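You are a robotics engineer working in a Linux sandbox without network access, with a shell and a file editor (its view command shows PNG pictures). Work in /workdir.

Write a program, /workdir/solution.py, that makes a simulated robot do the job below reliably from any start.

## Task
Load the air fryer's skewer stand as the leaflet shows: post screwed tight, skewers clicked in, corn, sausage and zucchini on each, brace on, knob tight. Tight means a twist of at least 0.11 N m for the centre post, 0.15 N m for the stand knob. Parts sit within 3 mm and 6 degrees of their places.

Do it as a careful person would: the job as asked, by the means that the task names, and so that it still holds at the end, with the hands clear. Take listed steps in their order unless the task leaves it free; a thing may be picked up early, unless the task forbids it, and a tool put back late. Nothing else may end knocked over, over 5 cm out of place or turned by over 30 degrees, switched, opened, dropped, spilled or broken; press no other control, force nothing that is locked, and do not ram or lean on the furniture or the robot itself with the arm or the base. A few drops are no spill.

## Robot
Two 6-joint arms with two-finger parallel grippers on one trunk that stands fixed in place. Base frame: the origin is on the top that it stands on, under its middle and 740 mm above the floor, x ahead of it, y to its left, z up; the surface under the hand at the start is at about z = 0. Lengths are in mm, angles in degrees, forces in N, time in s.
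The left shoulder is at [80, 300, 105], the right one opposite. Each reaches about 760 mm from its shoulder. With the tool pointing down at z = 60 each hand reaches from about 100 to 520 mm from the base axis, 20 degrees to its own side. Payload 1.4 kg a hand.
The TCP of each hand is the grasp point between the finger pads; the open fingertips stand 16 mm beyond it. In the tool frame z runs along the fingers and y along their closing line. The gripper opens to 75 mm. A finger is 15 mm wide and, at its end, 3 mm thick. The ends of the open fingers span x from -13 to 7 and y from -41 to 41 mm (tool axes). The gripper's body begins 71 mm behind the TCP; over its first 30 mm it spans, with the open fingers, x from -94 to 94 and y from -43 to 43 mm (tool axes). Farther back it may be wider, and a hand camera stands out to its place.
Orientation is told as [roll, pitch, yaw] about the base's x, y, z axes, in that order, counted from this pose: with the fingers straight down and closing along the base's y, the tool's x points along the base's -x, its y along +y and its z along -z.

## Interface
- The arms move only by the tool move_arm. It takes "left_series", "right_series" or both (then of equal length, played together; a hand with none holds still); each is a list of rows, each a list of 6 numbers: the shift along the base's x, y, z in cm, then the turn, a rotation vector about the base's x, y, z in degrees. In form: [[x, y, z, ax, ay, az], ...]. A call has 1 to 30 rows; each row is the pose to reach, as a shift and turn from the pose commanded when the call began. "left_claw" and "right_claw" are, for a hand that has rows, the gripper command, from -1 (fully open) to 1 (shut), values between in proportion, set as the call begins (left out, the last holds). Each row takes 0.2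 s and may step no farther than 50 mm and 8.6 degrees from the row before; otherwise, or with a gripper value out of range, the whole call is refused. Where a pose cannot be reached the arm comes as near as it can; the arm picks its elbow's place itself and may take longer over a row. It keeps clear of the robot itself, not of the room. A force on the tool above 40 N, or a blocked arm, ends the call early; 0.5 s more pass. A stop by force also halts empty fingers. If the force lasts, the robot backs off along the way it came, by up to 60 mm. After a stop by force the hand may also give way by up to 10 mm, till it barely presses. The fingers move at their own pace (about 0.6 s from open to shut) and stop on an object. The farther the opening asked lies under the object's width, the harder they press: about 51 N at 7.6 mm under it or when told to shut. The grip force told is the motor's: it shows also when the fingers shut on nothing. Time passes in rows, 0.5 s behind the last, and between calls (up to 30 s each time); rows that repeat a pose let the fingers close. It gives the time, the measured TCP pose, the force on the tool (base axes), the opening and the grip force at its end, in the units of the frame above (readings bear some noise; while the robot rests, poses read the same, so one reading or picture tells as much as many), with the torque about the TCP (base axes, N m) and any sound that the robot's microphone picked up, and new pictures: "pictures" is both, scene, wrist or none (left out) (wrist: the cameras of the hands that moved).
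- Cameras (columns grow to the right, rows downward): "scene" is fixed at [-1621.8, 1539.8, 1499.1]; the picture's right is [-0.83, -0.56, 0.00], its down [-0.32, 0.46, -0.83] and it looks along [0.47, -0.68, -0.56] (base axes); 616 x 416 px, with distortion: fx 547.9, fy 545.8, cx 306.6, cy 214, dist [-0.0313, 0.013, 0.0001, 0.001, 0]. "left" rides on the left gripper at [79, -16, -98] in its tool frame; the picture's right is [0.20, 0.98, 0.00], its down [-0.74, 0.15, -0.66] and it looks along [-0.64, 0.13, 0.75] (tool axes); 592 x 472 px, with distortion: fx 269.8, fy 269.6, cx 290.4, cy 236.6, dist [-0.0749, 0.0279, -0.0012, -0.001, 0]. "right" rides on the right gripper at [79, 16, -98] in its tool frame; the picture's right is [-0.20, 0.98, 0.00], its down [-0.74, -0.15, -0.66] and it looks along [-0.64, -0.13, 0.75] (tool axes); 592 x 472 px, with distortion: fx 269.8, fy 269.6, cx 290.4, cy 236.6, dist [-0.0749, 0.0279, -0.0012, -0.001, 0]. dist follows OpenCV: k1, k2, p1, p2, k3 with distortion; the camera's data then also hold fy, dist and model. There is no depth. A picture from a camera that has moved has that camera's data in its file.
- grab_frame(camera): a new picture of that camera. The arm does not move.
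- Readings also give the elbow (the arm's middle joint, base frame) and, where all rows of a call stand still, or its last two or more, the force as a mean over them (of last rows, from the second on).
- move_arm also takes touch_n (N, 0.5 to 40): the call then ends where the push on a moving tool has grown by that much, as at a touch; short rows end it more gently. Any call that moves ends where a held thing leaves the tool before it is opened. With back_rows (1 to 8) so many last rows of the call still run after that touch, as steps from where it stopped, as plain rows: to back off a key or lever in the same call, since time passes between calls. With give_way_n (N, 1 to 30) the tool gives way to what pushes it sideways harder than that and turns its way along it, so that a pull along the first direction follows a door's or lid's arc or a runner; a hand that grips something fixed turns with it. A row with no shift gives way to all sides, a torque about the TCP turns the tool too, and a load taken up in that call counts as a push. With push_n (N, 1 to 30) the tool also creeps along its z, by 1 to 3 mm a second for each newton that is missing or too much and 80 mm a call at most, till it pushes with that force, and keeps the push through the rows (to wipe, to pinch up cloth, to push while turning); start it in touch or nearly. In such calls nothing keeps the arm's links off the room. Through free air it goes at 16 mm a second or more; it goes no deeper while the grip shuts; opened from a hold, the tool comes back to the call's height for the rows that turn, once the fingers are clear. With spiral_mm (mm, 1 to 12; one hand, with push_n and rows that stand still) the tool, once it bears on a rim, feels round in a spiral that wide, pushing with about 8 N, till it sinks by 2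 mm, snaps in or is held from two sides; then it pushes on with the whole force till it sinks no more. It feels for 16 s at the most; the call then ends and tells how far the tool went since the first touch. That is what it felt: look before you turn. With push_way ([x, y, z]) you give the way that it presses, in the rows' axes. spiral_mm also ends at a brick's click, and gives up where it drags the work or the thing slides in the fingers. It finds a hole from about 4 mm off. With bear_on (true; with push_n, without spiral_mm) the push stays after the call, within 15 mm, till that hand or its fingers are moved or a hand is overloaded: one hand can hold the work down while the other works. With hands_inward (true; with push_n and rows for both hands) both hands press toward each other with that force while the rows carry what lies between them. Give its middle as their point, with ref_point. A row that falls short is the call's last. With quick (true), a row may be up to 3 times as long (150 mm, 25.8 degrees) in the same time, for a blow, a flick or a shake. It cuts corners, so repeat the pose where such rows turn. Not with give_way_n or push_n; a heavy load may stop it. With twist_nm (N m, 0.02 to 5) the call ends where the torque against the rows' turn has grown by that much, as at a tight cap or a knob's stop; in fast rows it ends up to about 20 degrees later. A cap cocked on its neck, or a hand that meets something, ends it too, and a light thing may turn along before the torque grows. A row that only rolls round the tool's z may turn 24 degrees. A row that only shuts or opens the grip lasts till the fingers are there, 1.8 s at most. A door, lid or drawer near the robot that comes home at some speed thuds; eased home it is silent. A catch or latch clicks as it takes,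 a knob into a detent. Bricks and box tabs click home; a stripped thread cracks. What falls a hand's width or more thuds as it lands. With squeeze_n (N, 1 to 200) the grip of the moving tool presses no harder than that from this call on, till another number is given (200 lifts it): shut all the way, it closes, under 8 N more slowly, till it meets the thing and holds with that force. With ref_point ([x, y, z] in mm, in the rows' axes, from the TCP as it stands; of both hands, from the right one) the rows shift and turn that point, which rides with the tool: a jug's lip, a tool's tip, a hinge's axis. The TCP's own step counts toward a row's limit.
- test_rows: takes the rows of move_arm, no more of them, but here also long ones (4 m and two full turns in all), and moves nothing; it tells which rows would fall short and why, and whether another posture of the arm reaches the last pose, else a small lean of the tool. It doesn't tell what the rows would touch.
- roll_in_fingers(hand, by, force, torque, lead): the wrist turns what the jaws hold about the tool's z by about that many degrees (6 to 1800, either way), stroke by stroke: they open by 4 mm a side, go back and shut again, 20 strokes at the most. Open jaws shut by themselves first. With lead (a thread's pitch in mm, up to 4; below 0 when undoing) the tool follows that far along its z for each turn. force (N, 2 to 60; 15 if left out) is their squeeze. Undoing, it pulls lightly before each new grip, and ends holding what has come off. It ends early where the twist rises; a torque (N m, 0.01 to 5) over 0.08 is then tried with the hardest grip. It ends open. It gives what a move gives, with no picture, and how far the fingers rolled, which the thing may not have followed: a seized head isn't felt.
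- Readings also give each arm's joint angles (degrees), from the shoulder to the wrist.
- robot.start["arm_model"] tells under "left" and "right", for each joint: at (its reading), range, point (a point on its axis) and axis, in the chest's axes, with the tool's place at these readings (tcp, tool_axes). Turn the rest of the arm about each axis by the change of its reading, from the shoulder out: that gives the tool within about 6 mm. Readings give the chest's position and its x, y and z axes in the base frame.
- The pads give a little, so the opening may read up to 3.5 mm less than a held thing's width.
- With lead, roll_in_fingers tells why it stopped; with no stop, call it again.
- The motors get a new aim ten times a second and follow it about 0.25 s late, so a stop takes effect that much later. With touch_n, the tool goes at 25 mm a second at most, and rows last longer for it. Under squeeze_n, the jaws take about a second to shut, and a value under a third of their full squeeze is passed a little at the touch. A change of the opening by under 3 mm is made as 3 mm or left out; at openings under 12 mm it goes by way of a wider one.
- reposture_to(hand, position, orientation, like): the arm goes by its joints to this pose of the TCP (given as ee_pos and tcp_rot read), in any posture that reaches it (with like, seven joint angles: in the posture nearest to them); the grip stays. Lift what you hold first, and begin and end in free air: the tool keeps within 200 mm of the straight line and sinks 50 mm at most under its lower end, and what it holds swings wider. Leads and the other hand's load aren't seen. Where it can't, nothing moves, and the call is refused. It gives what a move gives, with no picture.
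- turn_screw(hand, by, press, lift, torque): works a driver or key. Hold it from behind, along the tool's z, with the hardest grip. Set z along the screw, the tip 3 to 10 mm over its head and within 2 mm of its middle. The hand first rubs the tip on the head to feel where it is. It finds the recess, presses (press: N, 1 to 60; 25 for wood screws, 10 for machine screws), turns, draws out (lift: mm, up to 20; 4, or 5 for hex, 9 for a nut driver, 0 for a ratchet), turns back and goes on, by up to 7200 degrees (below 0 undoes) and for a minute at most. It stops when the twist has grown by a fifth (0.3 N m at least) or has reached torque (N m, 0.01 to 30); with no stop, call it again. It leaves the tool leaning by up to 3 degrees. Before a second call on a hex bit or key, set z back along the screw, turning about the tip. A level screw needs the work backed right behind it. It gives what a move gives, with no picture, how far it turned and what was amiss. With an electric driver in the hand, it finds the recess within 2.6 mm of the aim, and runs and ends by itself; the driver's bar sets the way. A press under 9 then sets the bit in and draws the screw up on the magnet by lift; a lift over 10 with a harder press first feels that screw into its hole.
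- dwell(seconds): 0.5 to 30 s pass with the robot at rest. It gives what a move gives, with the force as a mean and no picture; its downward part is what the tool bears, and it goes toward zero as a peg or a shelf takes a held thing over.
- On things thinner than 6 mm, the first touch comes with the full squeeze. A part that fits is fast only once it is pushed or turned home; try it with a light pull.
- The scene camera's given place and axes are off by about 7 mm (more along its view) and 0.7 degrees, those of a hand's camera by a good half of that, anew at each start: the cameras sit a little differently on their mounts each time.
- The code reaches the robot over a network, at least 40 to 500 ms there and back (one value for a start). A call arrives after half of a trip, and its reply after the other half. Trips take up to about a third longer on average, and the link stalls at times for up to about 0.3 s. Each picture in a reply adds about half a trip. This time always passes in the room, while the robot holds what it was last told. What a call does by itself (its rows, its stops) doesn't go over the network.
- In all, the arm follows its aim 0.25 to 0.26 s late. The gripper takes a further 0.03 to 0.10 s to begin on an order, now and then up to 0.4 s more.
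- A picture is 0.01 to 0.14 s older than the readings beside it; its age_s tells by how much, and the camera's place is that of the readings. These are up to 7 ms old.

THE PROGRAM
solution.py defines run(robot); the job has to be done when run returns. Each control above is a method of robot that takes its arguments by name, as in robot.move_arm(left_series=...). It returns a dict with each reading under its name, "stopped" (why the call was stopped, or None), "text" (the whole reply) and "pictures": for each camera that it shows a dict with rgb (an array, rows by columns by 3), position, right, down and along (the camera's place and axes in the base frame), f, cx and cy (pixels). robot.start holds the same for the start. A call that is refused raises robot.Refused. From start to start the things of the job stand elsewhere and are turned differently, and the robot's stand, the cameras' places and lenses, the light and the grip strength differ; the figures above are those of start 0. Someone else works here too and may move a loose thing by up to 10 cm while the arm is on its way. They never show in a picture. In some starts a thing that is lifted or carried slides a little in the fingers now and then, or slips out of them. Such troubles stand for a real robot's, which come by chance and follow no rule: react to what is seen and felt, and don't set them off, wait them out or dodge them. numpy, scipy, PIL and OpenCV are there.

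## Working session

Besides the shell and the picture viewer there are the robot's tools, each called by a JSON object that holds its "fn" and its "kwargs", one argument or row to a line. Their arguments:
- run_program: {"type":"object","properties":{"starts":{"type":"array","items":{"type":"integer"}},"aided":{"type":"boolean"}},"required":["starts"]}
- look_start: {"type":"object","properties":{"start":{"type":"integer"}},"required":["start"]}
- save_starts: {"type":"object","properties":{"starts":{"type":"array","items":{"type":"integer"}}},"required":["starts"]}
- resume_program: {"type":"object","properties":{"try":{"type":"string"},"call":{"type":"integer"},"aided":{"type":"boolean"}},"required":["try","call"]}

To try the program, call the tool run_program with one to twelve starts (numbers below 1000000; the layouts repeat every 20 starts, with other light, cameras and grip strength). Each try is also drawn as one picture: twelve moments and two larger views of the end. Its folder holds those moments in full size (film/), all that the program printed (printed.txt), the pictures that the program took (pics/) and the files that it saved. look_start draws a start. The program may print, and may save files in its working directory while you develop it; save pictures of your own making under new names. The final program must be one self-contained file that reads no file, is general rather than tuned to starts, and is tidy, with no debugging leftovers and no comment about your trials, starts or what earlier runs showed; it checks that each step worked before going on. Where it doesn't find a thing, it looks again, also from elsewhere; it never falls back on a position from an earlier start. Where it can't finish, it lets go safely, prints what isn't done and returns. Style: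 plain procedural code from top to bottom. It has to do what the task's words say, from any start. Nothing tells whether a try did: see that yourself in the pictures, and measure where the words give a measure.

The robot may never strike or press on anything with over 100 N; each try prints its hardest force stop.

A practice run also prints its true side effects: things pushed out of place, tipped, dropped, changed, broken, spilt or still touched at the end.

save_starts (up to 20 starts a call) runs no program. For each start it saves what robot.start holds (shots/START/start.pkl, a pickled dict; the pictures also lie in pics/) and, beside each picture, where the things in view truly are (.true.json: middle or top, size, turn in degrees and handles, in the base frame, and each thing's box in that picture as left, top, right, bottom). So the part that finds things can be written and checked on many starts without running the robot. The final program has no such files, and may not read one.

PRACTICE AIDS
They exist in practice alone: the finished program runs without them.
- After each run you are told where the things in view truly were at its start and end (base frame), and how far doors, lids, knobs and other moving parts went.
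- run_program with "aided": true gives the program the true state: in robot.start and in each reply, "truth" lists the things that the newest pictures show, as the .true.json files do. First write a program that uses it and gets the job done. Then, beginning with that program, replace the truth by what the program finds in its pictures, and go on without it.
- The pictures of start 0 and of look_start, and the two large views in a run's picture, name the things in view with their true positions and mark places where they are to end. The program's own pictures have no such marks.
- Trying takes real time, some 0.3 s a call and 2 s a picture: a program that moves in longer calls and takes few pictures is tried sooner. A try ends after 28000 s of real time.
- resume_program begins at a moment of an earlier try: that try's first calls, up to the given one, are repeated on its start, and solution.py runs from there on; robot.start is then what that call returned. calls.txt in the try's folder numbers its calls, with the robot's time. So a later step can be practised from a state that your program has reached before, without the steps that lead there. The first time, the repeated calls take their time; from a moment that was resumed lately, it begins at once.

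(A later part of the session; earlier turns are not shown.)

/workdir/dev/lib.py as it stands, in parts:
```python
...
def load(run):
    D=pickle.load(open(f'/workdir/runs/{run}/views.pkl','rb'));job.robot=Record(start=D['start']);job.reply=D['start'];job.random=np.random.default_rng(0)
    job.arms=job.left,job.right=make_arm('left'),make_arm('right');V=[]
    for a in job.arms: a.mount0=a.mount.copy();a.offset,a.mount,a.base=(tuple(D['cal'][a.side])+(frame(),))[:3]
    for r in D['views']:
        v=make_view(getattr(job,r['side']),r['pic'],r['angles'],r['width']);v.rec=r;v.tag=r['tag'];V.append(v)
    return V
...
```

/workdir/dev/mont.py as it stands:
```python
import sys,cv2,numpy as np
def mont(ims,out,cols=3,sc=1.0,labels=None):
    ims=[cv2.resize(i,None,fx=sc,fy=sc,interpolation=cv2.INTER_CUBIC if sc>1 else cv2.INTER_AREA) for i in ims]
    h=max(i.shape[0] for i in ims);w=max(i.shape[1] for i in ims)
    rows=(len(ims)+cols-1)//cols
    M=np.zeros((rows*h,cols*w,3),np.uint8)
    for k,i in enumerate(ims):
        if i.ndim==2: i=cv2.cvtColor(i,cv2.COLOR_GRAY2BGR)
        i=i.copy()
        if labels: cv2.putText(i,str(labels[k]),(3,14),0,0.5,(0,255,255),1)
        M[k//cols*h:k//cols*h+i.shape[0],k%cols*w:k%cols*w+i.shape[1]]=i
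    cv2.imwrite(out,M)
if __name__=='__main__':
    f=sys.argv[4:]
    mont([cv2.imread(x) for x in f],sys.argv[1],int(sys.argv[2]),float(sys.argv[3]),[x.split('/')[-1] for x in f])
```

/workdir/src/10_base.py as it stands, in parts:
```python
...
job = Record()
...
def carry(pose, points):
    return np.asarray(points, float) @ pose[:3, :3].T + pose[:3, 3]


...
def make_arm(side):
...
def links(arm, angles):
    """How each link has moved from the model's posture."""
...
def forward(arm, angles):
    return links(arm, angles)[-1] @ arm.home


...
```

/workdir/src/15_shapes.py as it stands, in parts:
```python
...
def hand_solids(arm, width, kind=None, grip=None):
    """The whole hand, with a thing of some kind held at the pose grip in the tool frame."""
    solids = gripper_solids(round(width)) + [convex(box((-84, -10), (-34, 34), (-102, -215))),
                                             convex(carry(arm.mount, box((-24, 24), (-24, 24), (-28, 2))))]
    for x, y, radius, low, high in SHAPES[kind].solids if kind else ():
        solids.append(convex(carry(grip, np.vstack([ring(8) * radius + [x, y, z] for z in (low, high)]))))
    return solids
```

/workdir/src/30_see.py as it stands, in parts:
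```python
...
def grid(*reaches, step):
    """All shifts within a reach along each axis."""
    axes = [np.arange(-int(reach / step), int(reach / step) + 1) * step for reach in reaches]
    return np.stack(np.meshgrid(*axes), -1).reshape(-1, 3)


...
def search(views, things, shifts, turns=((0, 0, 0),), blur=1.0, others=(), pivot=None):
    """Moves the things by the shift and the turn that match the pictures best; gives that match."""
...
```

```bash
cd /workdir && cat src/70_mount.py src/90_run.py dev/hook.py dev/x.py dev/e5.py dev/e6.py dev/u11.py dev/lib.py dev/sub.py
```

```text
# ---------------------------------------------------------------- seating things

def lower(arm, seat, start, end, pace):
    """Lets the held thing down over its seat; gives the height that it came to."""
    glide(arm, holding_at(arm, seat, start), holding_at(arm, seat, end), pace)
    return offset_from(arm, seat)[2]


def enter(arm, seat):
    """Lowers the lined-up thing into its hole or on to its pin, feeling round if it stands on the rim."""
    entry = PARTS[arm.held.kind].entry
    height = lower(arm, seat, entry + 6, entry - 9, 0.8)
    log("enter", offset_from(arm, seat), state(arm))
    if height > entry - 3:
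        pressing = holding_at(arm, seat, entry - 9)
        shifts = np.tile(ring(10), (3, 1)) * np.minimum(np.linspace(1, 6, 30), np.linspace(30, 0, 30))[:, None]
        postures = [solve(arm, shifted(pressing, shift), 0.5) for shift in shifts]
        expect(all(angles is not None for angles in postures), f"the {arm.side} arm cannot reach that far")
        play(arm, wiggled(postures[:-1], 2.3, 2.3) + postures[-1:])
        height = offset_from(arm, seat)[2]
        log("felt", offset_from(arm, seat), state(arm))
    return height < entry - 3


def click(arm, seat):
    """Presses the skewer straight down, harder and harder, until it snaps in."""
    resting = solve(arm, holding_at(arm, seat, 0), 0.5)
    for force in (8, 14, 20, 25, 30, 34, 38):
        pressing = resting + deflection(arm, resting, -force * UP, (job.dish.pose @ seat)[:3, 3])
        moved = play(arm, wiggled(np.linspace(commanded(arm), pressing, 5)[1:], 2.3, 2.0) + [pressing])
        log("push", force, offset_from(arm, seat), state(arm))
        clicked = "heard" in job.reply
        if clicked or not moved:
            break
    play(arm, list(np.linspace(commanded(arm), resting, 4)[1:]) + fading(resting, 4))
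    return clicked


def twist(arm):
    """The torque of the wrist's last joint against a clockwise turn, with its friction of up to 0.08 N m."""
    return -tool_pose(arm)[:3, 2] @ job.reply[arm.side + "_ft_torque"]


def swing(arm, seat, start, end, height, pace):
    """Postures that turn the hand about the seat's axis from one heading to another."""
    headings = np.linspace(start, end, 2 + int(abs(end - start) / pace))[1:]
    postures = [solve(arm, holding_at(arm, seat, height, heading), 0.5) for heading in headings]
    expect(all(angles is not None for angles in postures), f"the {arm.side} arm cannot turn that far")
    return postures


def tighten(arm, seat, height, last):
    """Turns on in small steps; true once the twist is well above what is asked."""
    heading, firm = offset_from(arm, seat)[5], 0
    for heading in np.arange(heading - 3, max(heading - 24, last), -2.0):
        play(arm, swing(arm, seat, heading, heading, height - 6, 2))
        log("more", round(twist(arm), 2), offset_from(arm, seat), state(arm))
        firm = firm + 1 if twist(arm) > 0.27 else 0
        if twist(arm) > 0.37 or firm == 4:
            return True
    return False


def screw(arm, seat):
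    """Turns the held thing clockwise, stroke by stroke, until the wrist feels it tight."""
    park(other_arm(arm))
    free = rate_seat(arm, arm.held.kind, seat, arm.grip) > 0
    first, last = 10.0 * np.argmin([*free[1:5], False]), -10.0 * np.argmin([*free[:-12:-1], False])
    heading, turned, top = 0.0, 0.0, offset_from(arm, seat)[2]
    log("strokes", first, last)
    while turned < 12 * 360:
        height = max(top - turned / 360, 0)
        met = not play(arm, swing(arm, seat, heading, last, height - 6, 6), twist_nm=0.12) or twist(arm) > 0.22
        log("turn", met, round(turned), round(twist(arm), 2), offset_from(arm, seat), state(arm))
        tight = met and tighten(arm, seat, height, last)
        turned, heading = turned + max(heading - offset_from(arm, seat)[5], 10), offset_from(arm, seat)[5]
        if tight or heading < last + 30:
            play(arm, swing(arm, seat, heading, heading, height, 6))
            if tight:
                return True
            set_opening(arm, PARTS[arm.held.kind].width + 10)
            back = swing(arm, seat, heading, first, height, 7)
            play(arm, back + fading(back[-1], 4))
            set_opening(arm, 0)
            heading = first
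    return False


# ---------------------------------------------------------------- the job

def prepare(robot):
    job.robot, job.reply, job.random = robot, robot.start, np.random.default_rng(0)
    job.arms = job.left, job.right = make_arm("left"), make_arm("right")
    job.things = [make_thing("unseen", frame())]
    job.fixed = np.vstack([skin(0, 0, 60, 0, 400)] + [skin(*arm.points[0][:2], 45, 0, 130) for arm in job.arms])[::7]
    for arm in job.arms:
        play(arm, sweep(arm, commanded(arm), commanded(arm) + [0, -30, 10, 0, 0, 0], 20))
    dishes = []
    for arm in job.arms:
        park(other_arm(arm))
        dishes.append(calibrate(arm))
    job.dish = make_thing("dish", align_arms(dishes))
    job.things.append(job.dish)


# ================================================================ DEV
import pickle, time
np.set_printoptions(linewidth=200, suppress=True, precision=2)
LOGF = open("log.txt", "w")
VIEWS = []
def log(*a):
    print(f"[{job.reply['clock']:.0f} c{NC[0]}]", *a, file=LOGF, flush=True)
NC = [0]
TAG = [""]
_call = call
def call(control, **k):
    r = _call(control, **k); NC[0] += 1
    extra = {a: b for a, b in r.items() if a not in job.robot.start and "mean force" not in a and "joints allow" not in a and "stops so far" not in a}
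    lines = [l for l in r["text"].split("\n") if l.split(":")[0] not in r]
    if r["stopped"] or extra or lines: log("  !!", control, r["stopped"], extra, lines)
    return r
def take_view(arm):
    r = job.robot.grab_frame(camera=arm.side); NC[0] += 1
    v = make_view(arm, r["pictures"][arm.side], read_angles(arm), opening(arm))
    v.truth = r.get("truth"); job.truth = v.truth
    v.rec = dict(side=arm.side, pic=v.lens, angles=v.angles, width=v.width, truth=v.truth, tag=TAG[0], call=NC[0], offset=arm.offset.copy(), base=arm.base.copy(), mount=arm.mount.copy(),
                 things=[(t.kind, t.pose.copy(), t.mounted, t is arm.held) for t in job.things])
    VIEWS.append(v.rec)
    return v
def dump():
    pickle.dump(dict(start={k: v for k, v in job.robot.start.items()}, views=VIEWS, cal={a.side: (a.offset, a.mount, a.base) for a in job.arms}), open("views.pkl", "wb"))
KIND = {"drip dish": "dish", "centre post": "post", "skewer": "skewer", "corn wheel": "corn", "sausage piece": "sausage", "zucchini round": "zucchini", "three-armed brace": "brace", "stand knob": "knob"}
def from_truth(lists):
    out = []
    for T in lists:
        for t in T or []:
            k = KIND.get(t["name"]) or ("leaflet" if "leaflet" in t["name"] else None)
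            if k is None or k == "dish": continue
            c = np.array(t["centre"], float); c[2] -= t["size"][2] / 2
            p = frame(c, turn([0, 0, t["yaw"] + 90]))
            if k == "leaflet": p = stepped(p, [-96, 0, 0, 0, 0, 0])
            out = [o for o in out if not (o.kind == k and np.linalg.norm(o.pose[:3, 3] - p[:3, 3]) < 15)] + [make_thing(k, p)]
    return out
def truth_things():
    L = [job.robot.start["truth"]] + [v["truth"] for v in VIEWS]
    d = [t for T in L for t in T if t["name"] == "drip dish"][0]
    C = frame([0, 0, 0], turn([0, 0, (heading_of(job.dish.pose) - d["yaw"] - 90 + 60) % 120 - 60]))
    C[:2, 3] = job.dish.pose[:2, 3] - (C[:3, :3] @ d["centre"])[:2]
    job.C = C
    out = from_truth(L)
    for t in out:
        if t.kind == "brace": t.pose = stepped(t.pose, [-13, 0, 0, 0, 0, 0])
    for name in ("vegetable board", "skewer board"):
        t = [t for T in L for t in T if t["name"] == name][0]
        out.append(make_thing(name, frame([*t["centre"][:2], 0], turn([0, 0, t["yaw"] + 90]))))
    for t in out: t.pose = C @ t.pose
    return out
def checkpoint(name):
    st = {k: v for k, v in vars(job).items() if k not in ("robot",)}
    pickle.dump((st, job.robot.start, NC[0]), open(f"ck_{name}.pkl", "wb")); log("CHECKPOINT", name, "call", NC[0])
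def restore(robot, path):
    global NUMBERS
    st, start, NC[0] = pickle.load(open(path, "rb"))
    vars(job).update(st); job.reply = dict(job.reply, **robot.start); NUMBERS = counter(100000 + 1000 * NC[0])
    class R:
        def __getattr__(s, k): return start if k == "start" else getattr(robot, k)
    job.robot = R()
def snap(view, things, name, sc=3):
    im = (255 * (view.lens["rgb"][:, :, ::-1] / 255.) ** .7).astype("uint8"); im = cv2.resize(im, None, fx=sc, fy=sc, interpolation=cv2.INTER_CUBIC)
    U = (project(view, outline(view, things, [t for t in job.things if t not in things])[:, :3]) + .5) * sc - .5
    for u in U: cv2.circle(im, tuple(np.round(u * 16).astype(int)), 12, (0, 0, 255), -1, cv2.LINE_AA, 4)
    c = project(view, cloud_of(things).mean(0)) * sc; w = 900 if len(things) > 1 or things[0].kind in ("dish", "brace") else 600
    x, y = int(np.clip(c[0] - w / 2, 0, im.shape[1] - w)), int(np.clip(c[1] - w / 2, 0, im.shape[0] - w))
    cv2.imwrite(f"s{view.rec['call']:04d}_{name.replace(' ', '_')}.jpg", cv2.resize(im[y:y + w, x:x + w], (600, 600), interpolation=cv2.INTER_AREA))
def true_of(thing):
    T = [t for t in job.truth or [] if KIND.get(t["name"]) == thing.kind]
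    if not T or not hasattr(job, "C"): return ""
    c = carry(inverse(job.C), cloud_of([thing]).mean(0)); t = min(T, key=lambda t: np.linalg.norm(t["centre"] - c))
    return f"truth {t['centre']} z {t['foot_top_z'][0]} tilt {t['tilt']} yaw {t['yaw']}"
def note(name, views, things, *a):
    log(name, things[0].kind, *[round(float(x), 2) for x in a], things[0].pose[:3, 3], f"lean {lean(things[0].pose):.1f} h {heading_of(things[0].pose):.1f}", true_of(things[0]))
    for v in views if isinstance(views, list) else [views]: snap(v, things, name)
def state(arm, ref=None):
    r = job.reply; s = arm.side; t = tool_pose(arm)
    out = f"dq {commanded(arm) - read_angles(arm)} F {r[s + '_wrist_force']} T {r[s + '_ft_torque']} w {r[s + '_gripper_width']} g {r[s + '_gripper_force']}"
    if ref is not None and arm.grip is not None: out = f"part {step_between(ref, t @ arm.grip)} " + out
    return out
def jtorque(arm):
    q = read_angles(arm); ch = links(arm, q); tcp = forward(arm, q)[:3, 3]
    F = np.array(job.reply[arm.side + "_wrist_force"]); T = np.array(job.reply[arm.side + "_ft_torque"])
    return np.array([-(l[:3, :3] @ ax) @ (cross(tcp - carry(l, o), F) / 1000 + T) for l, ax, o in zip(ch, arm.axes, arm.points)])
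_cj = calibrate_joints
def calibrate_joints(arm):
    p, m = _cj(arm); log("cal", arm.side, arm.offset, step_between(frame(arm.points[0]), arm.base @ frame(arm.points[0])), p[:2, 3], heading_of(p), m, len(arm.sightings)); return p, m
def setup(robot):
    TAG[0] = "cal"; prepare(robot)
    for arm in job.arms[::-1]:
        TAG[0] = "scan"
        for v in scan(arm, grid(175, 260, 0, step=25) + [290, arm.sign * 270, 15], 4): pass
        park(arm)
    job.things = [job.dish] + truth_things()
    TAG[0] = "cal2"; dishes = {}
    for arm in job.arms[::-1]:
        dishes[arm.side] = refine_calibration(arm)
        if arm is job.right: park(arm)
    job.dish.pose = align_arms([dishes["left"], dishes["right"]])
    job.things = [job.dish] + truth_things(); TAG[0] = "work"
    log("dish", job.dish.pose[:3, 3], heading_of(job.dish.pose))
def seat_of(kind, k=None): return frame((SPOKES[k] if k is not None else 0) + PARTS[kind].seat * UP)
def leave(arm, seat, up):
    t = arm.held; set_opening(arm, PARTS[t.kind].width + 10); t.mounted = True; t.pose = job.dish.pose @ seat; arm.held = arm.grip = None
    here = tool_pose(arm); log("released", state(arm))
    for u in range(up, 0, -10):
        p = straight(arm, here, shifted(here, u * UP), 6)
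        if p: play(arm, p); break
def fetch(arm, kind, seat):
    park(other_arm(arm))
    plans = [(plan_grip(arm, t, seat), t) for t in job.things if t.kind == kind and not t.mounted][:1]
    (r, grip), t = max(plans, key=lambda p: p[0][0]); log("plan", kind, r, "tilt", 180 - lean(grip))
    pick_up(arm, t, grip); log("picked", state(arm)); return t
def do(arm, kind, k):
    seat = seat_of(kind, k); name = f"{kind}{k}"; fetch(arm, kind, seat); checkpoint(f"picked_{name}")
    seat = line_up(arm, seat); job.seat = seat; checkpoint(f"hover_{name}"); log("settled", state(arm, job.dish.pose @ seat))
    finish(arm, kind, seat); checkpoint(f"done_{name}"); log("real", time.time() - T0)
def finish(arm, kind, seat):
    if not enter(arm, seat): measure_hold(arm); log("missed", offset_from(arm, seat)); raise Setback("missed")
    if kind == "skewer": log("click", click(arm, seat))
    elif kind in ("post", "knob"): log("screw", screw(arm, seat))
    else: lower(arm, seat, PARTS[kind].entry - 9, 6, 3); lower(arm, seat, 6, -5, 1.5); log("down", offset_from(arm, seat), state(arm))
    t = arm.held; leave(arm, seat, int(PARTS[kind].entry + 20 + 50 * (kind in ("skewer",)) + 20 * (kind == "post")))
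    v = take_view(arm); note("after", v, stand(), measure_stand(v)); log(true_of(t))
T0 = time.time()
def run(robot):
  try:
    restore(robot, "/workdir/runs/012_start28/ck_done_corn0.pkl")
    for kind in FOODS:
        for k in range(kind == "corn", 3): do(job.right, kind, k)
    do(job.left, "brace", None)
    do(job.left, "knob", None)
  except Setback as e: log("SETBACK", e); print(e)
  finally:
    dump()
def run(robot):
    job.robot, job.reply, job.random = robot, robot.start, np.random.default_rng(0)
    job.arms = job.left, job.right = make_arm("left"), make_arm("right")
    for arm in job.arms: play(arm, sweep(arm, commanded(arm), np.array([-35.0 * arm.sign, -25, 95, 80, 90, 0]), 30))
    out = []; arm = job.right; R = job.random
    while len(out) < 700:
        r = R.uniform(50, 210); b = R.uniform(-75, 100)
        if len(out) > 550: r = R.uniform(150, 400); b = R.uniform(50, 120)
        p = arm.points[0] * [1, 1, 0] + turn([0, 0, b]) @ [r, 0, 0] + UP * R.uniform(10, 120)
        goal = frame(p, tool_axes(R.uniform(0, 360), R.uniform(-25, 35))); q = solve(arm, goal); q1 = solve(arm, shifted(goal, 60 * UP))
        if q is None or q1 is None: continue
        q0 = commanded(arm); mid = q1.copy(); mid[1:4] = q0[1:4]
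        Q = list(np.linspace(q0, mid, 9)[1:]) + list(np.linspace(mid, q1, 11)[1:]) + list(np.linspace(q1, q, 7)[1:])
        poses = [forward(arm, a) for a in Q]
        rows = [np.r_[(pose[:3, 3] - arm.command[:3, 3]) / 10, turn_of(pose[:3, :3] @ arm.command[:3, :3].T)].tolist() for pose in poses]
        try: r = robot.test_rows(right_series=rows)
        except robot.Refused as e: log("refused", e); continue
        out.append((Q, r["text"]))
        if len(out) < 8: log({k: v for k, v in r.items() if k != "pictures"})
    pickle.dump((out, dict(robot.start)), open("probe.pkl", "wb"))
exec(open('/workdir/dev/lib.py').read())
import re
out,st=pickle.load(open('/workdir/runs/014_start28/probe.pkl','rb'))
job.robot=Record(start=st);job.reply=st;arm=make_arm('right')
D=[]
for Q,t in out:
    m=re.search(r"\(row (\d+): (.*?); short by ([\d.]+)",t)
    if not m: D+=[(q,0) for q in Q[17::3]]
    elif 'body' in m[2]:
        k=int(m[1])-1
        D.append((Q[k],1)); D.append((Q[k-1],0))
Y=np.array([y for q,y in D]);print(len(D),Y.sum())
solids=hand_solids(arm,75)
T=[forward(arm,q) for q,y in D]
base=arm.points[0]*[1,1,0];print(base)
def gaps(P,S):
    G=[]
    for t in T:
        l=carry(inverse(t),P);G.append([(l@s.faces[:,:3].T+s.faces[:,3]).max(1).min() for s in S])
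    return np.array(G)
def best(g):
    th=np.arange(-30,120,1.);e=[((g<t)!=Y).sum() for t in th];k=np.argmin(e);return e[k],th[k],np.percentile(g[Y==1],[5,50,95,100]).round(),np.percentile(g[Y==0],[0,1,5]).round()
for top in (20,40,60,80,105,130,160,200):
    G=gaps(base+np.linspace([0,0,0],[0,0,top],9),solids)
    print(top,'all',best(G.min(1)),'nocam',best(G[:,:-1].min(1))[:2])
import itertools
for hx,hy,top,cx in itertools.product((20,35,50),(20,50,100),(20,70,120),(0,)):
    P=np.vstack([grid(hx,hy,0,step=5)[::3]+base+[cx,0,z] for z in np.linspace(0,top,4)])
    print(hx,hy,top,best(gaps(P,solids).min(1))[:2],end='; ')
F=np.array([t[:3,3] for t,y in zip(T,Y) if y]);print();print(np.percentile(F,[0,5,50,95,100],axis=0))
import sys,pickle,glob,json,time,os
sys.path.insert(0,'/workdir/dev')
from mont import mont
exec(compile(''.join(open(f).read() for f in sorted(glob.glob('/workdir/src/*.py'))),'SRC','exec'))
np.set_printoptions(linewidth=200,suppress=True,precision=2)
def draw(view,things,others=(),sc=2,crop=None,gamma=.7,col=(0,0,255)):
    im=(255*(view.lens['rgb'][:,:,::-1]/255.)**gamma).astype('uint8');im=cv2.resize(im,None,fx=sc,fy=sc,interpolation=cv2.INTER_CUBIC)
    e=outline(view,things,others) if things else np.zeros((0,7))
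    U=(project(view,e[:,:3])+.5)*sc-.5
    for u in U: cv2.circle(im,tuple(np.round(u*16).astype(int)),12,col,-1,cv2.LINE_AA,4)
    if crop:
        c=(U.min(0)+U.max(0))/2 if len(U) else np.array([300,200])*sc
        x=int(np.clip(c[0]-crop[0]/2,0,im.shape[1]-crop[0]));y=int(np.clip(c[1]-crop[1]/2,0,im.shape[0]-crop[1]))
        im=im[y:y+crop[1],x:x+crop[0]]
    return im
def load(run):
    D=pickle.load(open(f'/workdir/runs/{run}/views.pkl','rb'));job.robot=Record(start=D['start']);job.reply=D['start'];job.random=np.random.default_rng(0)
    job.arms=job.left,job.right=make_arm('left'),make_arm('right');V=[]
    for a in job.arms: a.mount0=a.mount.copy();a.offset,a.mount,a.base=(tuple(D['cal'][a.side])+(frame(),))[:3]
    for r in D['views']:
        v=make_view(getattr(job,r['side']),r['pic'],r['angles'],r['width']);v.rec=r;v.tag=r['tag'];V.append(v)
    return V
def truth_dish(V):
    t=[t for v in V for t in v.rec['truth'] or [] if t['name']=='drip dish'][0]
    return frame([*t['centre'][:2],0],turn([0,0,t['yaw']+90]))
def note(*a): pass
def log(*a): print(*a)
def scene(v):
    """restore job.things as at view v"""
    job.things=[]
    for k,p,m,h in v.rec['things']:
        t=make_thing(k,p.copy());t.mounted=m;job.things.append(t)
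        if k=='dish': job.dish=t
        if h: v.arm.held=t
def sub(path, old, new):
    path=path if path.startswith('/') else '/workdir/'+path
    s=open(path).read(); assert s.count(old)==1,(path,old,s.count(old))
    open(path,'w').write(s.replace(old,new))
def between(path, a, b, new):
    path=path if path.startswith('/') else '/workdir/'+path
    s=open(path).read(); i=s.index(a); j=s.index(b,i+1) if b else len(s)
    open(path,'w').write(s[:i]+new+s[j:])
```

```bash
cd /workdir && tail -40 runs/013_start28/log.txt | cut -c1-260; ls runs/013_start28 runs/011_start28 | head -120; ls shots; ls shots/0 shots/0/pics
```

```text
[728 c275] held corn 0.5 [263.66  13.19 129.04] lean 1.0 h -20.6 truth [271.0, 18.0, 137.0] z 127.0 tilt 1 yaw -110.0
[728 c275] offset [11.99 -3.6  98.52 -1.1  -0.36 -0.67] change [-6.17  2.44  5.57  0.44 -0.62 -0.26]
[740 c279] own stand dish 0.75 [287.42 -19.39   0.32] lean 0.3 h 9.8 truth [296.0, -15.0, 9.0] z 0.0 tilt 0 yaw -79.0
[740 c280] side stand dish 0.78 [287.11 -20.22   0.  ] lean 0.1 h 9.1 truth [296.0, -15.0, 9.0] z 0.0 tilt 0 yaw -79.0
[740 c280] held corn 0.53 [253.73  20.8  110.62] lean 0.1 h -19.7 truth [261.0, 25.0, 118.0] z 109.0 tilt 0 yaw -109.0
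[740 c280] offset [-0.72  0.56 80.07 -0.36 -0.21  0.49] change [ 1.05  0.09 -0.16  0.15 -0.25  0.33]
[751 c283] CHECKPOINT hover_corn1 call 283
[751 c283] settled part [-0.04  0.61 79.59 -0.03 -0.05  0.09] dq [-0.02 -0.05  0.04  0.   -0.02  0.01] F [-0.1, -1.7, -1.3] T [0.01, -0.03, 0.04] w 43.5 g 6.7
[756 c284] enter [ 0.94  0.14 66.71  0.36  0.07 -0.25] dq [ 0.22  0.28 -0.04  0.1   0.15 -0.06] F [-0.9, -2.7, -0.7] T [-0.01, -0.01, 0.03] w 43.5 g 6.9
[762 c286] down [ 1.6   0.25  1.11  0.36 -0.18 -0.38] dq [ 0.2   0.59  0.57 -0.71 -0.11 -0.19] F [-0.2, 0.7, 0.8] T [0.02, -0.06, -0.03] w 43.5 g 6.9
[764 c287] released dq [ 0.19  0.6   0.54 -0.68 -0.11 -0.2 ] F [-1.3, -0.7, 0.8] T [0.01, -0.02, -0.01] w 53.4 g 0.1
[768 c289] after dish 0.7 [288.5  -19.95   0.11] lean 0.4 h 9.5 truth [296.0, -15.0, 9.0] z 0.0 tilt 0 yaw -79.0
[768 c289] truth [262.0, 25.0, 39.0] z 30.0 tilt 0 yaw -110.0
[768 c289] CHECKPOINT done_corn1 call 289
[768 c289] real 897.7002670764923
[772 c290] plan corn 15.250143336208463 tilt 19.99999999999997
[780 c293] seen corn 0.73 [ 307.39 -271.77   10.35] lean 0.2 h 171.9 truth [316.0, -260.0, 19.0] z 10.0 tilt 0 yaw 83.0
[796 c299] picked dq [ 0.15 -1.01  0.33  0.22 -0.06  0.22] F [1.2, 0.3, -1.3] T [0.0, -0.01, 0.01] w 43.2 g 10.5
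[796 c299] CHECKPOINT picked_corn2 call 299
[805 c302] own stand dish 0.73 [288.76 -19.99   1.1 ] lean 0.2 h 9.9 truth [296.0, -15.0, 9.0] z 0.0 tilt 0 yaw -79.0
[805 c303] side stand dish 0.78 [287.27 -19.45   1.12] lean 0.3 h 9.3 truth [296.0, -15.0, 9.0] z 0.0 tilt 0 yaw -79.0
[805 c303] held corn 0.63 [271.65 -74.53 126.05] lean 0.7 h -101.3 truth [279.0, -70.0, 134.0] z 124.0 tilt 1 yaw 170.0
[805 c303] offset [ 5.1   1.75 95.12  0.29  0.49 -1.15] change [-2.74  0.88  2.21  0.03  0.28 -0.41]
[813 c306] own stand dish 0.72 [289.63 -20.63   1.02] lean 0.2 h 9.7 truth [296.0, -15.0, 9.0] z 0.0 tilt 0 yaw -79.0
[813 c307] side stand dish 0.79 [287.18 -19.35   1.02] lean 0.4 h 9.2 truth [296.0, -15.0, 9.0] z 0.0 tilt 0 yaw -79.0
[813 c307] held corn 0.67 [270.33 -69.36 110.48] lean 0.3 h -100.2 truth [277.0, -64.0, 118.0] z 109.0 tilt 0 yaw 171.0
[813 c307] offset [-0.27 -1.21 79.68 -0.13  0.06  0.08] change [ 0.15 -0.9   0.12  0.06  0.05  0.09]
[825 c310] CHECKPOINT hover_corn2 call 310
[825 c310] settled part [-0.38  0.44 80.79  0.14  0.14 -0.19] dq [-0.    0.02  0.02  0.01 -0.03 -0.05] F [0.6, -0.1, 0.5] T [-0.02, 0.0, -0.03] w 42.8 g 8.0
[829 c311] enter [ 0.59 -0.18 64.89  0.39  0.21  0.05] dq [-0.1   0.51 -0.59  0.48 -0.22  0.02] F [-1.5, -1.9, -0.5] T [-0.02, 0.0, 0.02] w 42.8 g 7.6
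[836 c313] down [-0.06  0.73  0.81  0.35  0.05 -0.46] dq [-0.06  0.53  0.79 -1.08 -0.43 -0.4 ] F [-1.7, -0.9, 1.7] T [0.01, -0.01, 0.0] w 42.8 g 7.6
[838 c314] released dq [-0.1   0.46  0.84 -1.09 -0.43 -0.16] F [-1.0, -0.1, 1.4] T [-0.06, 0.07, 0.0] w 52.8 g 0.1
[841 c316] after dish 0.69 [290.42 -21.55   1.95] lean 0.3 h 9.8 truth [296.0, -15.0, 9.0] z 0.0 tilt 0 yaw -79.0
[841 c316] truth [279.0, -63.0, 39.0] z 30.0 tilt 0 yaw 165.0
[841 c316] CHECKPOINT done_corn2 call 316
[841 c316] real 1003.8948044776917
[846 c317] plan sausage 4.74045171823648 tilt 9.999999999999972
[856 c321] seen sausage 0.52 [ 150.3  -355.06    0.05] lean 0.0 h -132.1 truth [165.0, -347.0, 9.0] z 0.0 tilt 0 yaw 139.0
[858 c322]   !! move_arm None {'right hand out of reach, approached as far as the arm can': "row 4 (row 4: the arm would meet the robot's body; short by 6.0 mm and 1.0 degrees)"} []
[858 c322] SETBACK the hand bumped beside the sausage
runs/011_start28:
calls.txt
ck_cal.pkl
ck_hover0.pkl
ck_hover1.pkl
ck_picked0.pkl
ck_picked1.pkl
ck_skewer0.pkl
film
film.png
log.txt
pics
printed.txt
s0067_seen.jpg
s0075_held.jpg
s0075_own_stand.jpg
s0076_held.jpg
s0076_side_stand.jpg
s0079_held.jpg
s0079_own_stand.jpg
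s0080_held.jpg
s0080_side_stand.jpg
s0083_held.jpg
s0083_own_stand.jpg
s0084_held.jpg
s0084_side_stand.jpg
s0098_held.jpg
s0098_own_stand.jpg
s0099_held.jpg
s0099_side_stand.jpg
s0105_seen.jpg
s0113_held.jpg
s0113_own_stand.jpg
s0114_held.jpg
s0114_side_stand.jpg
s0116_held.jpg
s0116_own_stand.jpg
s0117_held.jpg
s0117_side_stand.jpg
s0121_held.jpg
s0121_own_stand.jpg
s0122_held.jpg
s0122_side_stand.jpg
s0129_held.jpg
s0129_own_stand.jpg
s0130_held.jpg
s0130_side_stand.jpg
solution.py
views.pkl

runs/013_start28:
calls.txt
ck_done_corn1.pkl
ck_done_corn2.pkl
ck_hover_corn1.pkl
ck_hover_corn2.pkl
ck_picked_corn1.pkl
ck_picked_corn2.pkl
film
film.png
log.txt
pics
printed.txt
s0265_seen.jpg
s0274_held.jpg
s0274_own_stand.jpg
s0275_held.jpg
s0275_side_stand.jpg
s0279_held.jpg
s0279_own_stand.jpg
s0280_held.jpg
s0280_side_stand.jpg
s0289_after.jpg
s0293_seen.jpg
s0302_held.jpg
s0302_own_stand.jpg
s0303_held.jpg
s0303_side_stand.jpg
s0306_held.jpg
s0306_own_stand.jpg
s0307_held.jpg
s0307_side_stand.jpg
s0316_after.jpg
s0321_seen.jpg
solution.py
views.pkl
0
1
10
11
12
13
14
15
16
17
18
19
2
3
4
5
6
7
8
9
shots/0:
pics
start.pkl

shots/0/pics:
000_left.json
000_left.png
000_left.true.json
000_right.json
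000_right.png
000_right.true.json
000_scene.json
000_scene.png
000_scene.true.json
```

View /workdir/start0/pics/000_scene.png

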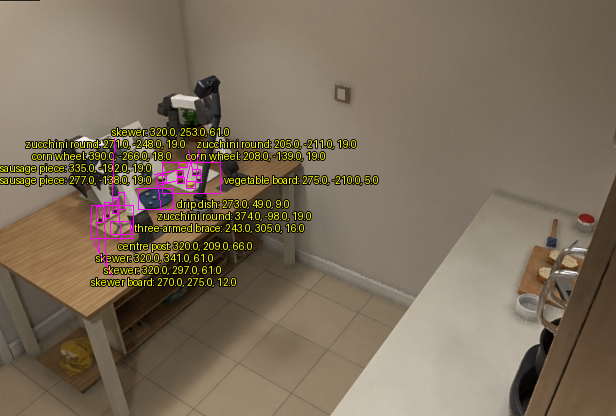

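```bash
cd /workdir && cat > dev/u12.py <<'EOF'
exec(open('/workdir/dev/lib.py').read())
import re
out,st=pickle.load(open('/workdir/runs/014_start28/probe.pkl','rb'))
job.robot=Record(start=st);job.reply=st;arm=make_arm('right')
D=[];why={}
for Q,t in out:
    m=re.search(r"\(row (\d+): (.*?); short by ([\d.]+)",t)
    why[m[2] if m else 'ok']=why.get(m[2] if m else 'ok',0)+1
    if not m: D+=[(q,0,0) for q in Q[17::3]]
    elif 'body' in m[2]:
        k=int(m[1])-1
        D.append((Q[k],1,float(m[3]))); D.append((Q[k-1],0,0))
print(why)
Y=np.array([y for q,y,s in D]);print(len(D),Y.sum())
solids=hand_solids(arm,75)
T=[forward(arm,q) for q,y,s in D]
base=arm.points[0]*[1,1,0];print(base, arm.points)
def gaps(P,S):
    G=[]
    for t in T:
        l=carry(inverse(t),P);G.append([(l@s.faces[:,:3].T+s.faces[:,3]).max(1).min() for s in S])
    return np.array(G)
G=gaps(base+np.linspace([0,0,0],[0,0,105],9),solids)
g=G.min(1)
for (q,y,s),t,gg,GG in zip(D,T,g,G):
    if y and gg>70: print(t[:3,3].round(),q.round(),round(gg),s)
print('near fails',np.sort(g[(Y==1)&(g<70)]).round())
print('near ok',np.sort(g[(Y==0)&(g<60)]).round())
print('which',np.bincount(G[(Y==1)&(g<70)].argmin(1)))
EOF
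python3 dev/u12.py
```

```text
{"the arm would meet the robot's body": 284, 'ok': 391, 'joint 4 at its end (1 is at the shoulder)': 23, 'joint 4, 6 at its end (1 is at the shoulder)': 1, 'joint 6 at its end (1 is at the shoulder)': 1}
1741 284
[  60. -300.    0.] [[  60.  -300.    64.2]
 [  80.  -299.8  105.1]
 [ 196.8 -298.8  341.9]
 [ 448.5 -296.6  358. ]
 [ 485.9 -296.3  282.9]
 [ 445.4 -296.3  248.7]]
[  67. -149.   68.] [ 76. -28. 138.  70.  95.  92.] 85 6.0
[  51. -153.   68.] [ 88. -28. 137.  71.  70. -92.] 83 8.0
[ 106. -134.   25.] [ 91. -21. 145.  56.  91. -95.] 78 11.0
[  80. -145.   38.] [ 50.  -6. 138.  62.  72.  51.] 84 9.0
[  90. -377.  122.] [-66. -39. 130.  83.  90.  -7.] 76 7.0
[ 131. -180.   62.] [ 29. -25. 141.  68.  79.  68.] 71 6.0
[ 102. -142.   57.] [ 96.   5. 125.  71. 103. -30.] 84 4.0
[  97. -154.   63.] [ 98. -13. 134.  68.  99. -47.] 79 11.0
[ 108. -433.   31.] [-73. -29. 146.  53.  97.  36.] 83 11.0
[ 17. -83. 193.] [125. -29. 117.  76. 107. -97.] 143 15.0
[ 87. -92. 121.] [104. -11. 118.  76. 103. -73.] 146 10.0
[ 114. -161.   47.] [ 64. -27. 141.  66. 101.  91.] 78 9.0
[ 105. -435.   62.] [-52. -30. 141.  69.  92. -84.] 73 12.0
[  79. -139.   30.] [ 98.  -7. 135.  58.  95. -38.] 81 11.0
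[  34. -103.  142.] [ 94.  -5. 106.  81.  87.   7.] 147 12.0
[  47. -145.   56.] [ 90. -26. 139.  66.  71. -88.] 84 8.0
[  36. -150.   66.] [ 93. -29. 138.  67.  70. -82.] 78 4.0
[ -20. -118.  153.] [ 97. -10. 109.  80.  77.  31.] 119 15.0
[-23. -70. 236.] [112. -17.  95.  77.  83. -45.] 161 3.0
[-31. -52. 247.] [118. -14.  91.  79.  89. -66.] 224 5.0
[ 56. -74.  57.] [ 90. -10. 128.  56. 102.  62.] 122 8.0
[-60. -98. 233.] [110. -16.  95.  79.  83.  34.] 183 3.0
[  9.  22. 166.] [106.   2.  93.  70. 116.  68.] 221 19.0
[ 28. -45. 204.] [115.  -7.  96.  79. 106. -45.] 184 24.0
[-45. -85. 219.] [118. -11.  93.  80.  91.  -9.] 199 4.0
[67. 13. 74.] [ 91.   0. 117.  43. 101.  28.] 169 14.0
[ 27.  26. 189.] [ 97.  -7. 100.  54.  93.   5.] 143 13.0
[ 82.  89. 135.] [ 88.  22.  75.  71. 102.  45.] 263 5.0
[-46. -76. 195.] [119.  -9.  96.  80.  83. -51.] 151 12.0
[ 14. -13. 204.] [99. -3. 89. 73. 91.  3.] 199 24.0
[-15. -54. 223.] [124. -19. 103.  75. 101. -83.] 217 7.0
[ -8. -51. 234.] [104.  -8.  86.  81.  92.  15.] 192 14.0
[-76. -56. 251.] [113. -16.  94.  79.  94. 100.] 241 10.0
[ 70. -38. 149.] [ 90.  -1. 100.  74.  84. -38.] 164 5.0
[-43. -65. 283.] [ 120.  -25.   95.   80.   86. -114.] 211 38.0
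[-16. -23. 229.] [ 95. -16. 100.  75.  87. 108.] 216 4.0
[-20. -49. 219.] [108. -13.  95.  71.  91.   4.] 179 21.0
[ 16.  -1. 216.] [ 98.  -1.  84.  79.  76. -57.] 199 5.0
[ 38.  10. 140.] [ 96.   4.  96.  72. 108.  74.] 233 20.0
[ 16. -55. 166.] [101. -15. 108.  65.  95.  17.] 127 12.0
[-18. -44. 229.] [113. -13.  94.  77. 113.  67.] 195 14.0
[51. -0. 81.] [100.  -0. 115.  53. 117.  66.] 168 4.0
[ 49.  81. 181.] [91. 22. 64. 80. 97. 32.] 248 6.0
[ 34. -91. 137.] [104. -18. 117.  71.  87. -56.] 127 8.0
[ 10.  34. 187.] [ 97.   8.  81.  78. 101.  62.] 248 14.0
[-38. -74.  49.] [117. -24. 144.  28.  99.  14.] 71 8.0
[ 15. -31. 236.] [120. -17. 101.  75. 110. -85.] 230 4.0
[-50. -55. 226.] [120. -10.  92.  77.  88. -50.] 179 20.0
[103.  11. 174.] [  99.   -7.  106.   69.  108. -112.] 187 12.0
[ 14. -36. 197.] [92. -4. 92. 80. 90. 53.] 183 7.0
[-63. -65. 218.] [116. -15.  98.  68.  84. -13.] 177 18.0
[-55. -81. 227.] [121. -18.  97.  76. 106.  51.] 176 7.0
[ 21. -35. 206.] [108.  -3.  90.  80.  97. -32.] 187 19.0
[-13. -69. 201.] [108.  -7.  93.  80.  90.  -4.] 197 11.0
[ 26. -26. 216.] [ 96. -11.  95.  70.  83. -16.] 188 8.0
[149.  -2. 109.] [ 84.  -2. 111.  56. 123.  67.] 178 4.0
[60. 13. 59.] [ 83.   9. 109.  61.  91.  95.] 227 6.0
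[-43. -55. 220.] [104. -17. 100.  69.  66. -47.] 148 15.0
[-25. -11. 252.] [ 99. -10.  89.  81.  91. 107.] 243 12.0
[-44. -95. 205.] [110. -10.  95.  81.  86.  21.] 152 6.0
[-23. -85. 214.] [106. -15.  97.  78.  89.  24.] 142 7.0
[ 24. -28. 230.] [115. -15. 100.  75. 104. -83.] 235 13.0
[-55. -54. 209.] [126. -16. 102.  71. 121.  68.] 180 21.0
[-64. -72. 220.] [104. -15.  99.  76.  81.  65.] 215 7.0
[ 30.   2. 185.] [96.  3. 87. 74. 88. -9.] 213 15.0
[ 66. -12. 101.] [ 89.   1. 108.  58.  87. -14.] 147 9.0
[ 36. -47. 228.] [109. -16.  98.  78.  97. -71.] 217 3.0
[-34. -59. 222.] [108. -12.  93.  76.  93.  35.] 193 17.0
[-49. -65. 227.] [110. -14.  95.  77.  71. -59.] 171 11.0
[-21. -54. 242.] [111. -14.  91.  75. 100.  22.] 168 16.0
[-12. -85. 184.] [108.  -8.  97.  81.  90.   1.] 181 9.0
[ 12. -57. 188.] [102. -20. 108.  63.  92.   4.] 139 12.0
[ 14. -38. 176.] [ 97. -12. 104.  71. 100.  70.] 201 7.0
[ -3. -97. 189.] [ 99. -12. 101.  81.  84.  18.] 140 4.0
[112.  -7. 130.] [ 85.  -0. 103.  67. 113.  66.] 191 9.0
[-67. -77. 206.] [118. -17. 102.  67.  84. -12.] 167 20.0
[ 64. -12. 167.] [ 83.  -6. 101.  73.  95.  83.] 232 4.0
[  95. -141.   29.] [ 78. -22. 143.  59. 105.  93.] 84 6.0
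near fails [23. 24. 24. 26. 27. 27. 27. 28. 28. 29. 29. 29. 30. 30. 30. 32. 32. 33. 33. 35. 35. 35. 36. 36. 36. 36. 36. 36. 37. 37. 37. 37. 37. 37. 38. 38. 38. 38. 38. 38. 38. 38. 39. 40. 40. 40. 41. 41. 41.
 41. 42. 42. 42. 42. 42. 42. 42. 42. 42. 42. 43. 43. 43. 43. 43. 43. 43. 43. 43. 43. 43. 44. 44. 44. 44. 44. 44. 44. 44. 45. 45. 45. 46. 46. 46. 46. 47. 47. 47. 47. 47. 47. 48. 48. 48. 48. 48. 48.
 48. 48. 48. 48. 48. 48. 48. 49. 49. 49. 49. 49. 49. 49. 49. 49. 50. 50. 50. 50. 50. 50. 50. 50. 50. 50. 50. 50. 51. 51. 51. 51. 51. 51. 51. 51. 51. 51. 51. 51. 52. 52. 52. 52. 53. 53. 53. 53. 53.
 53. 54. 54. 54. 54. 54. 54. 55. 55. 55. 55. 55. 56. 56. 56. 56. 56. 56. 56. 56. 56. 57. 57. 57. 57. 58. 58. 58. 58. 58. 58. 58. 59. 59. 59. 59. 59. 59. 60. 60. 61. 61. 61. 61. 61. 61. 61. 62. 62.
 63. 63. 64. 64. 64. 65. 65. 67. 67. 68.]
near ok [24. 24. 27. 29. 30. 32. 32. 33. 33. 34. 34. 34. 34. 35. 35. 35. 36. 37. 37. 37. 38. 38. 38. 38. 39. 39. 40. 41. 42. 42. 42. 42. 42. 42. 42. 43. 43. 43. 43. 43. 43. 43. 43. 43. 44. 44. 44. 44. 45.
 45. 45. 45. 45. 46. 46. 46. 46. 46. 47. 47. 47. 47. 47. 47. 47. 47. 47. 48. 48. 48. 48. 48. 48. 48. 49. 49. 49. 49. 49. 49. 49. 49. 49. 49. 49. 49. 50. 50. 50. 50. 50. 50. 50. 50. 50. 51. 51. 51.
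 51. 51. 51. 51. 51. 51. 52. 52. 52. 52. 52. 52. 52. 52. 52. 52. 52. 52. 52. 52. 52. 53. 53. 53. 53. 53. 53. 53. 53. 53. 53. 53. 53. 54. 54. 54. 54. 54. 54. 54. 54. 54. 54. 54. 54. 54. 54. 55. 55.
 55. 55. 55. 55. 55. 55. 55. 55. 55. 55. 55. 55. 56. 56. 56. 56. 56. 56. 56. 56. 56. 56. 56. 56. 56. 56. 56. 56. 56. 56. 56. 57. 57. 57. 57. 57. 57. 57. 57. 57. 57. 57. 58. 58. 58. 58. 58. 58. 58.
 58. 58. 58. 58. 58. 58. 58. 58. 59. 59. 59. 59. 59. 59. 59. 59. 59. 59. 59. 59. 59. 59. 59. 59. 59. 59. 59. 59. 59. 59. 60. 60. 60. 60. 60. 60. 60. 60. 60. 60. 60.]
which [19  8 21 10 14 25 14  0 95]
```

```bash
cd /workdir && cat > dev/u13.py <<'EOF'
exec(open('/workdir/dev/lib.py').read())
import re
out,st=pickle.load(open('/workdir/runs/014_start28/probe.pkl','rb'))
job.robot=Record(start=st);job.reply=st;arm=make_arm('right')
D=[]
for Q,t in out:
    m=re.search(r"\(row (\d+): (.*?); short by ([\d.]+)",t)
    if not m: D+=[(q,0,0) for q in Q[17::3]]
    elif 'body' in m[2]:
        k=int(m[1])-1
        D.append((Q[k],1,float(m[3]))); D.append((Q[k-1],0,0))
D=[d for d in D if forward(arm,d[0])[1,3]<-125]
Y=np.array([y for q,y,s in D]);print(len(D),Y.sum())
T=np.array([forward(arm,q) for q,y,s in D])
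Qs=np.array([q for q,y,s in D])
P=grid(100,50,110,step=10)+[0,0,-90]
W=np.einsum('nij,pj->npi',T[:,:3,:3],P)+T[:,None,:3,3]
def seg(W,a,b):
    a=np.broadcast_to(a,(len(W),3))[:,None];b=np.broadcast_to(b,(len(W),3))[:,None]
    t=np.clip(((W-a)*(b-a)).sum(-1)/((b-a)**2).sum(-1),0,1)
    return np.linalg.norm(W-a-t[...,None]*(b-a),axis=-1)
ch=[links(arm,q) for q in Qs]
sh=np.array([carry(c[0],arm.points[1]) for c in ch]); el=np.array([carry(c[1],arm.points[2]) for c in ch])
targets={f'base{z}':seg(W,np.array([60,-300,0.]),np.array([60,-300,z])) for z in (30,64,105,130)}
targets['upper']=seg(W,sh,el); targets['sh']=seg(W,sh,sh+[0,0,1e-3])
left=Y==1
for it in range(6):
    best=None
    for n,d in targets.items():
        r=np.sort(d[Y==0],axis=0)[2]
        cnt=(d[left]<r).sum(0);k=cnt.argmax()
        if best is None or cnt[k]>best[0]: best=(cnt[k],n,k,r[k])
    c,n,k,r=best;left&=~(targets[n][:,k]<r);print(c,n,P[k],round(r),left.sum())
for n,d in targets.items():
  for p in ([0,0,0],[0,0,-40],[0,0,-80],[-40,0,-80],[-40,0,-120]):
    k=np.linalg.norm(P-p,axis=1).argmin()
    print(n,p,np.percentile(d[Y==1,k],[0,50,95,100]).round(),np.percentile(d[Y==0,k],[0,1,5]).round())
print(np.percentile(Qs[Y==1],[0,5,50,95,100],axis=0))
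EOF
python3 dev/u13.py
```

```text
1341 220
58 upper [  80   20 -150] 71 162
35 upper [-20  30 -50] 81 127
25 base64 [ 10 -50   0] 71 102
17 base105 [-60   0 -90] 137 85
12 upper [  90   40 -130] 48 73
9 base64 [ 10  50 -30] 83 64
base30 [0, 0, 0] [ 71. 131. 181. 209.] [ 92. 111. 129.]
base30 [0, 0, -40] [102. 149. 186. 203.] [111. 128. 144.]
base30 [0, 0, -80] [118. 176. 201. 217.] [127. 144. 161.]
base30 [-40, 0, -80] [152. 189. 227. 244.] [151. 168. 180.]
base30 [-40, 0, -120] [173. 217. 246. 254.] [173. 188. 202.]
base64 [0, 0, 0] [ 58. 120. 172. 201.] [ 80.  98. 116.]
base64 [0, 0, -40] [ 81. 130. 171. 188.] [ 93. 109. 128.]
base64 [0, 0, -80] [ 89. 151. 176. 196.] [111. 123. 142.]
base64 [-40, 0, -80] [125. 166. 205. 224.] [139. 149. 162.]
base64 [-40, 0, -120] [142. 191. 217. 240.] [152. 165. 179.]
base105 [0, 0, 0] [ 58. 116. 169. 198.] [ 73.  89. 108.]
base105 [0, 0, -40] [ 58. 116. 163. 178.] [ 71.  91. 112.]
base105 [0, 0, -80] [ 60. 127. 163. 186.] [ 80.  98. 120.]
base105 [-40, 0, -80] [ 97. 144. 188. 212.] [117. 132. 143.]
base105 [-40, 0, -120] [106. 163. 195. 229.] [129. 142. 156.]
base130 [0, 0, 0] [ 58. 116. 169. 198.] [ 73.  89. 108.]
base130 [0, 0, -40] [ 52. 112. 163. 176.] [ 63.  85. 106.]
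base130 [0, 0, -80] [ 49. 116. 158. 185.] [ 66.  85. 109.]
base130 [-40, 0, -80] [ 83. 136. 183. 212.] [102. 120. 134.]
base130 [-40, 0, -120] [ 87. 148. 185. 226.] [109. 128. 143.]
upper [0, 0, 0] [ 43. 101. 159. 178.] [53. 70. 91.]
upper [0, 0, -40] [ 43.  98. 146. 158.] [52. 73. 94.]
upper [0, 0, -80] [ 45. 110. 144. 162.] [ 67.  83. 102.]
upper [-40, 0, -80] [ 83. 127. 168. 190.] [104. 115. 126.]
upper [-40, 0, -120] [ 96. 145. 177. 200.] [114. 126. 139.]
sh [0, 0, 0] [ 43. 101. 159. 178.] [53. 70. 91.]
sh [0, 0, -40] [ 43.  98. 146. 158.] [52. 73. 94.]
sh [0, 0, -80] [ 45. 111. 144. 167.] [ 67.  83. 104.]
sh [-40, 0, -80] [ 83. 127. 168. 192.] [104. 115. 126.]
sh [-40, 0, -120] [ 96. 148. 178. 209.] [114. 126. 139.]
[[ -97.15  -67.75  124.51   43.48   56.79 -110.99]
 [ -65.7   -57.46  131.46   55.04   68.67  -88.21]
 [  23.19  -36.57  137.64   72.3    88.51   -8.85]
 [  97.84  -13.32  145.79   84.02  109.61   91.3 ]
 [ 124.74    4.87  152.43   84.89  123.16  112.1 ]]
```

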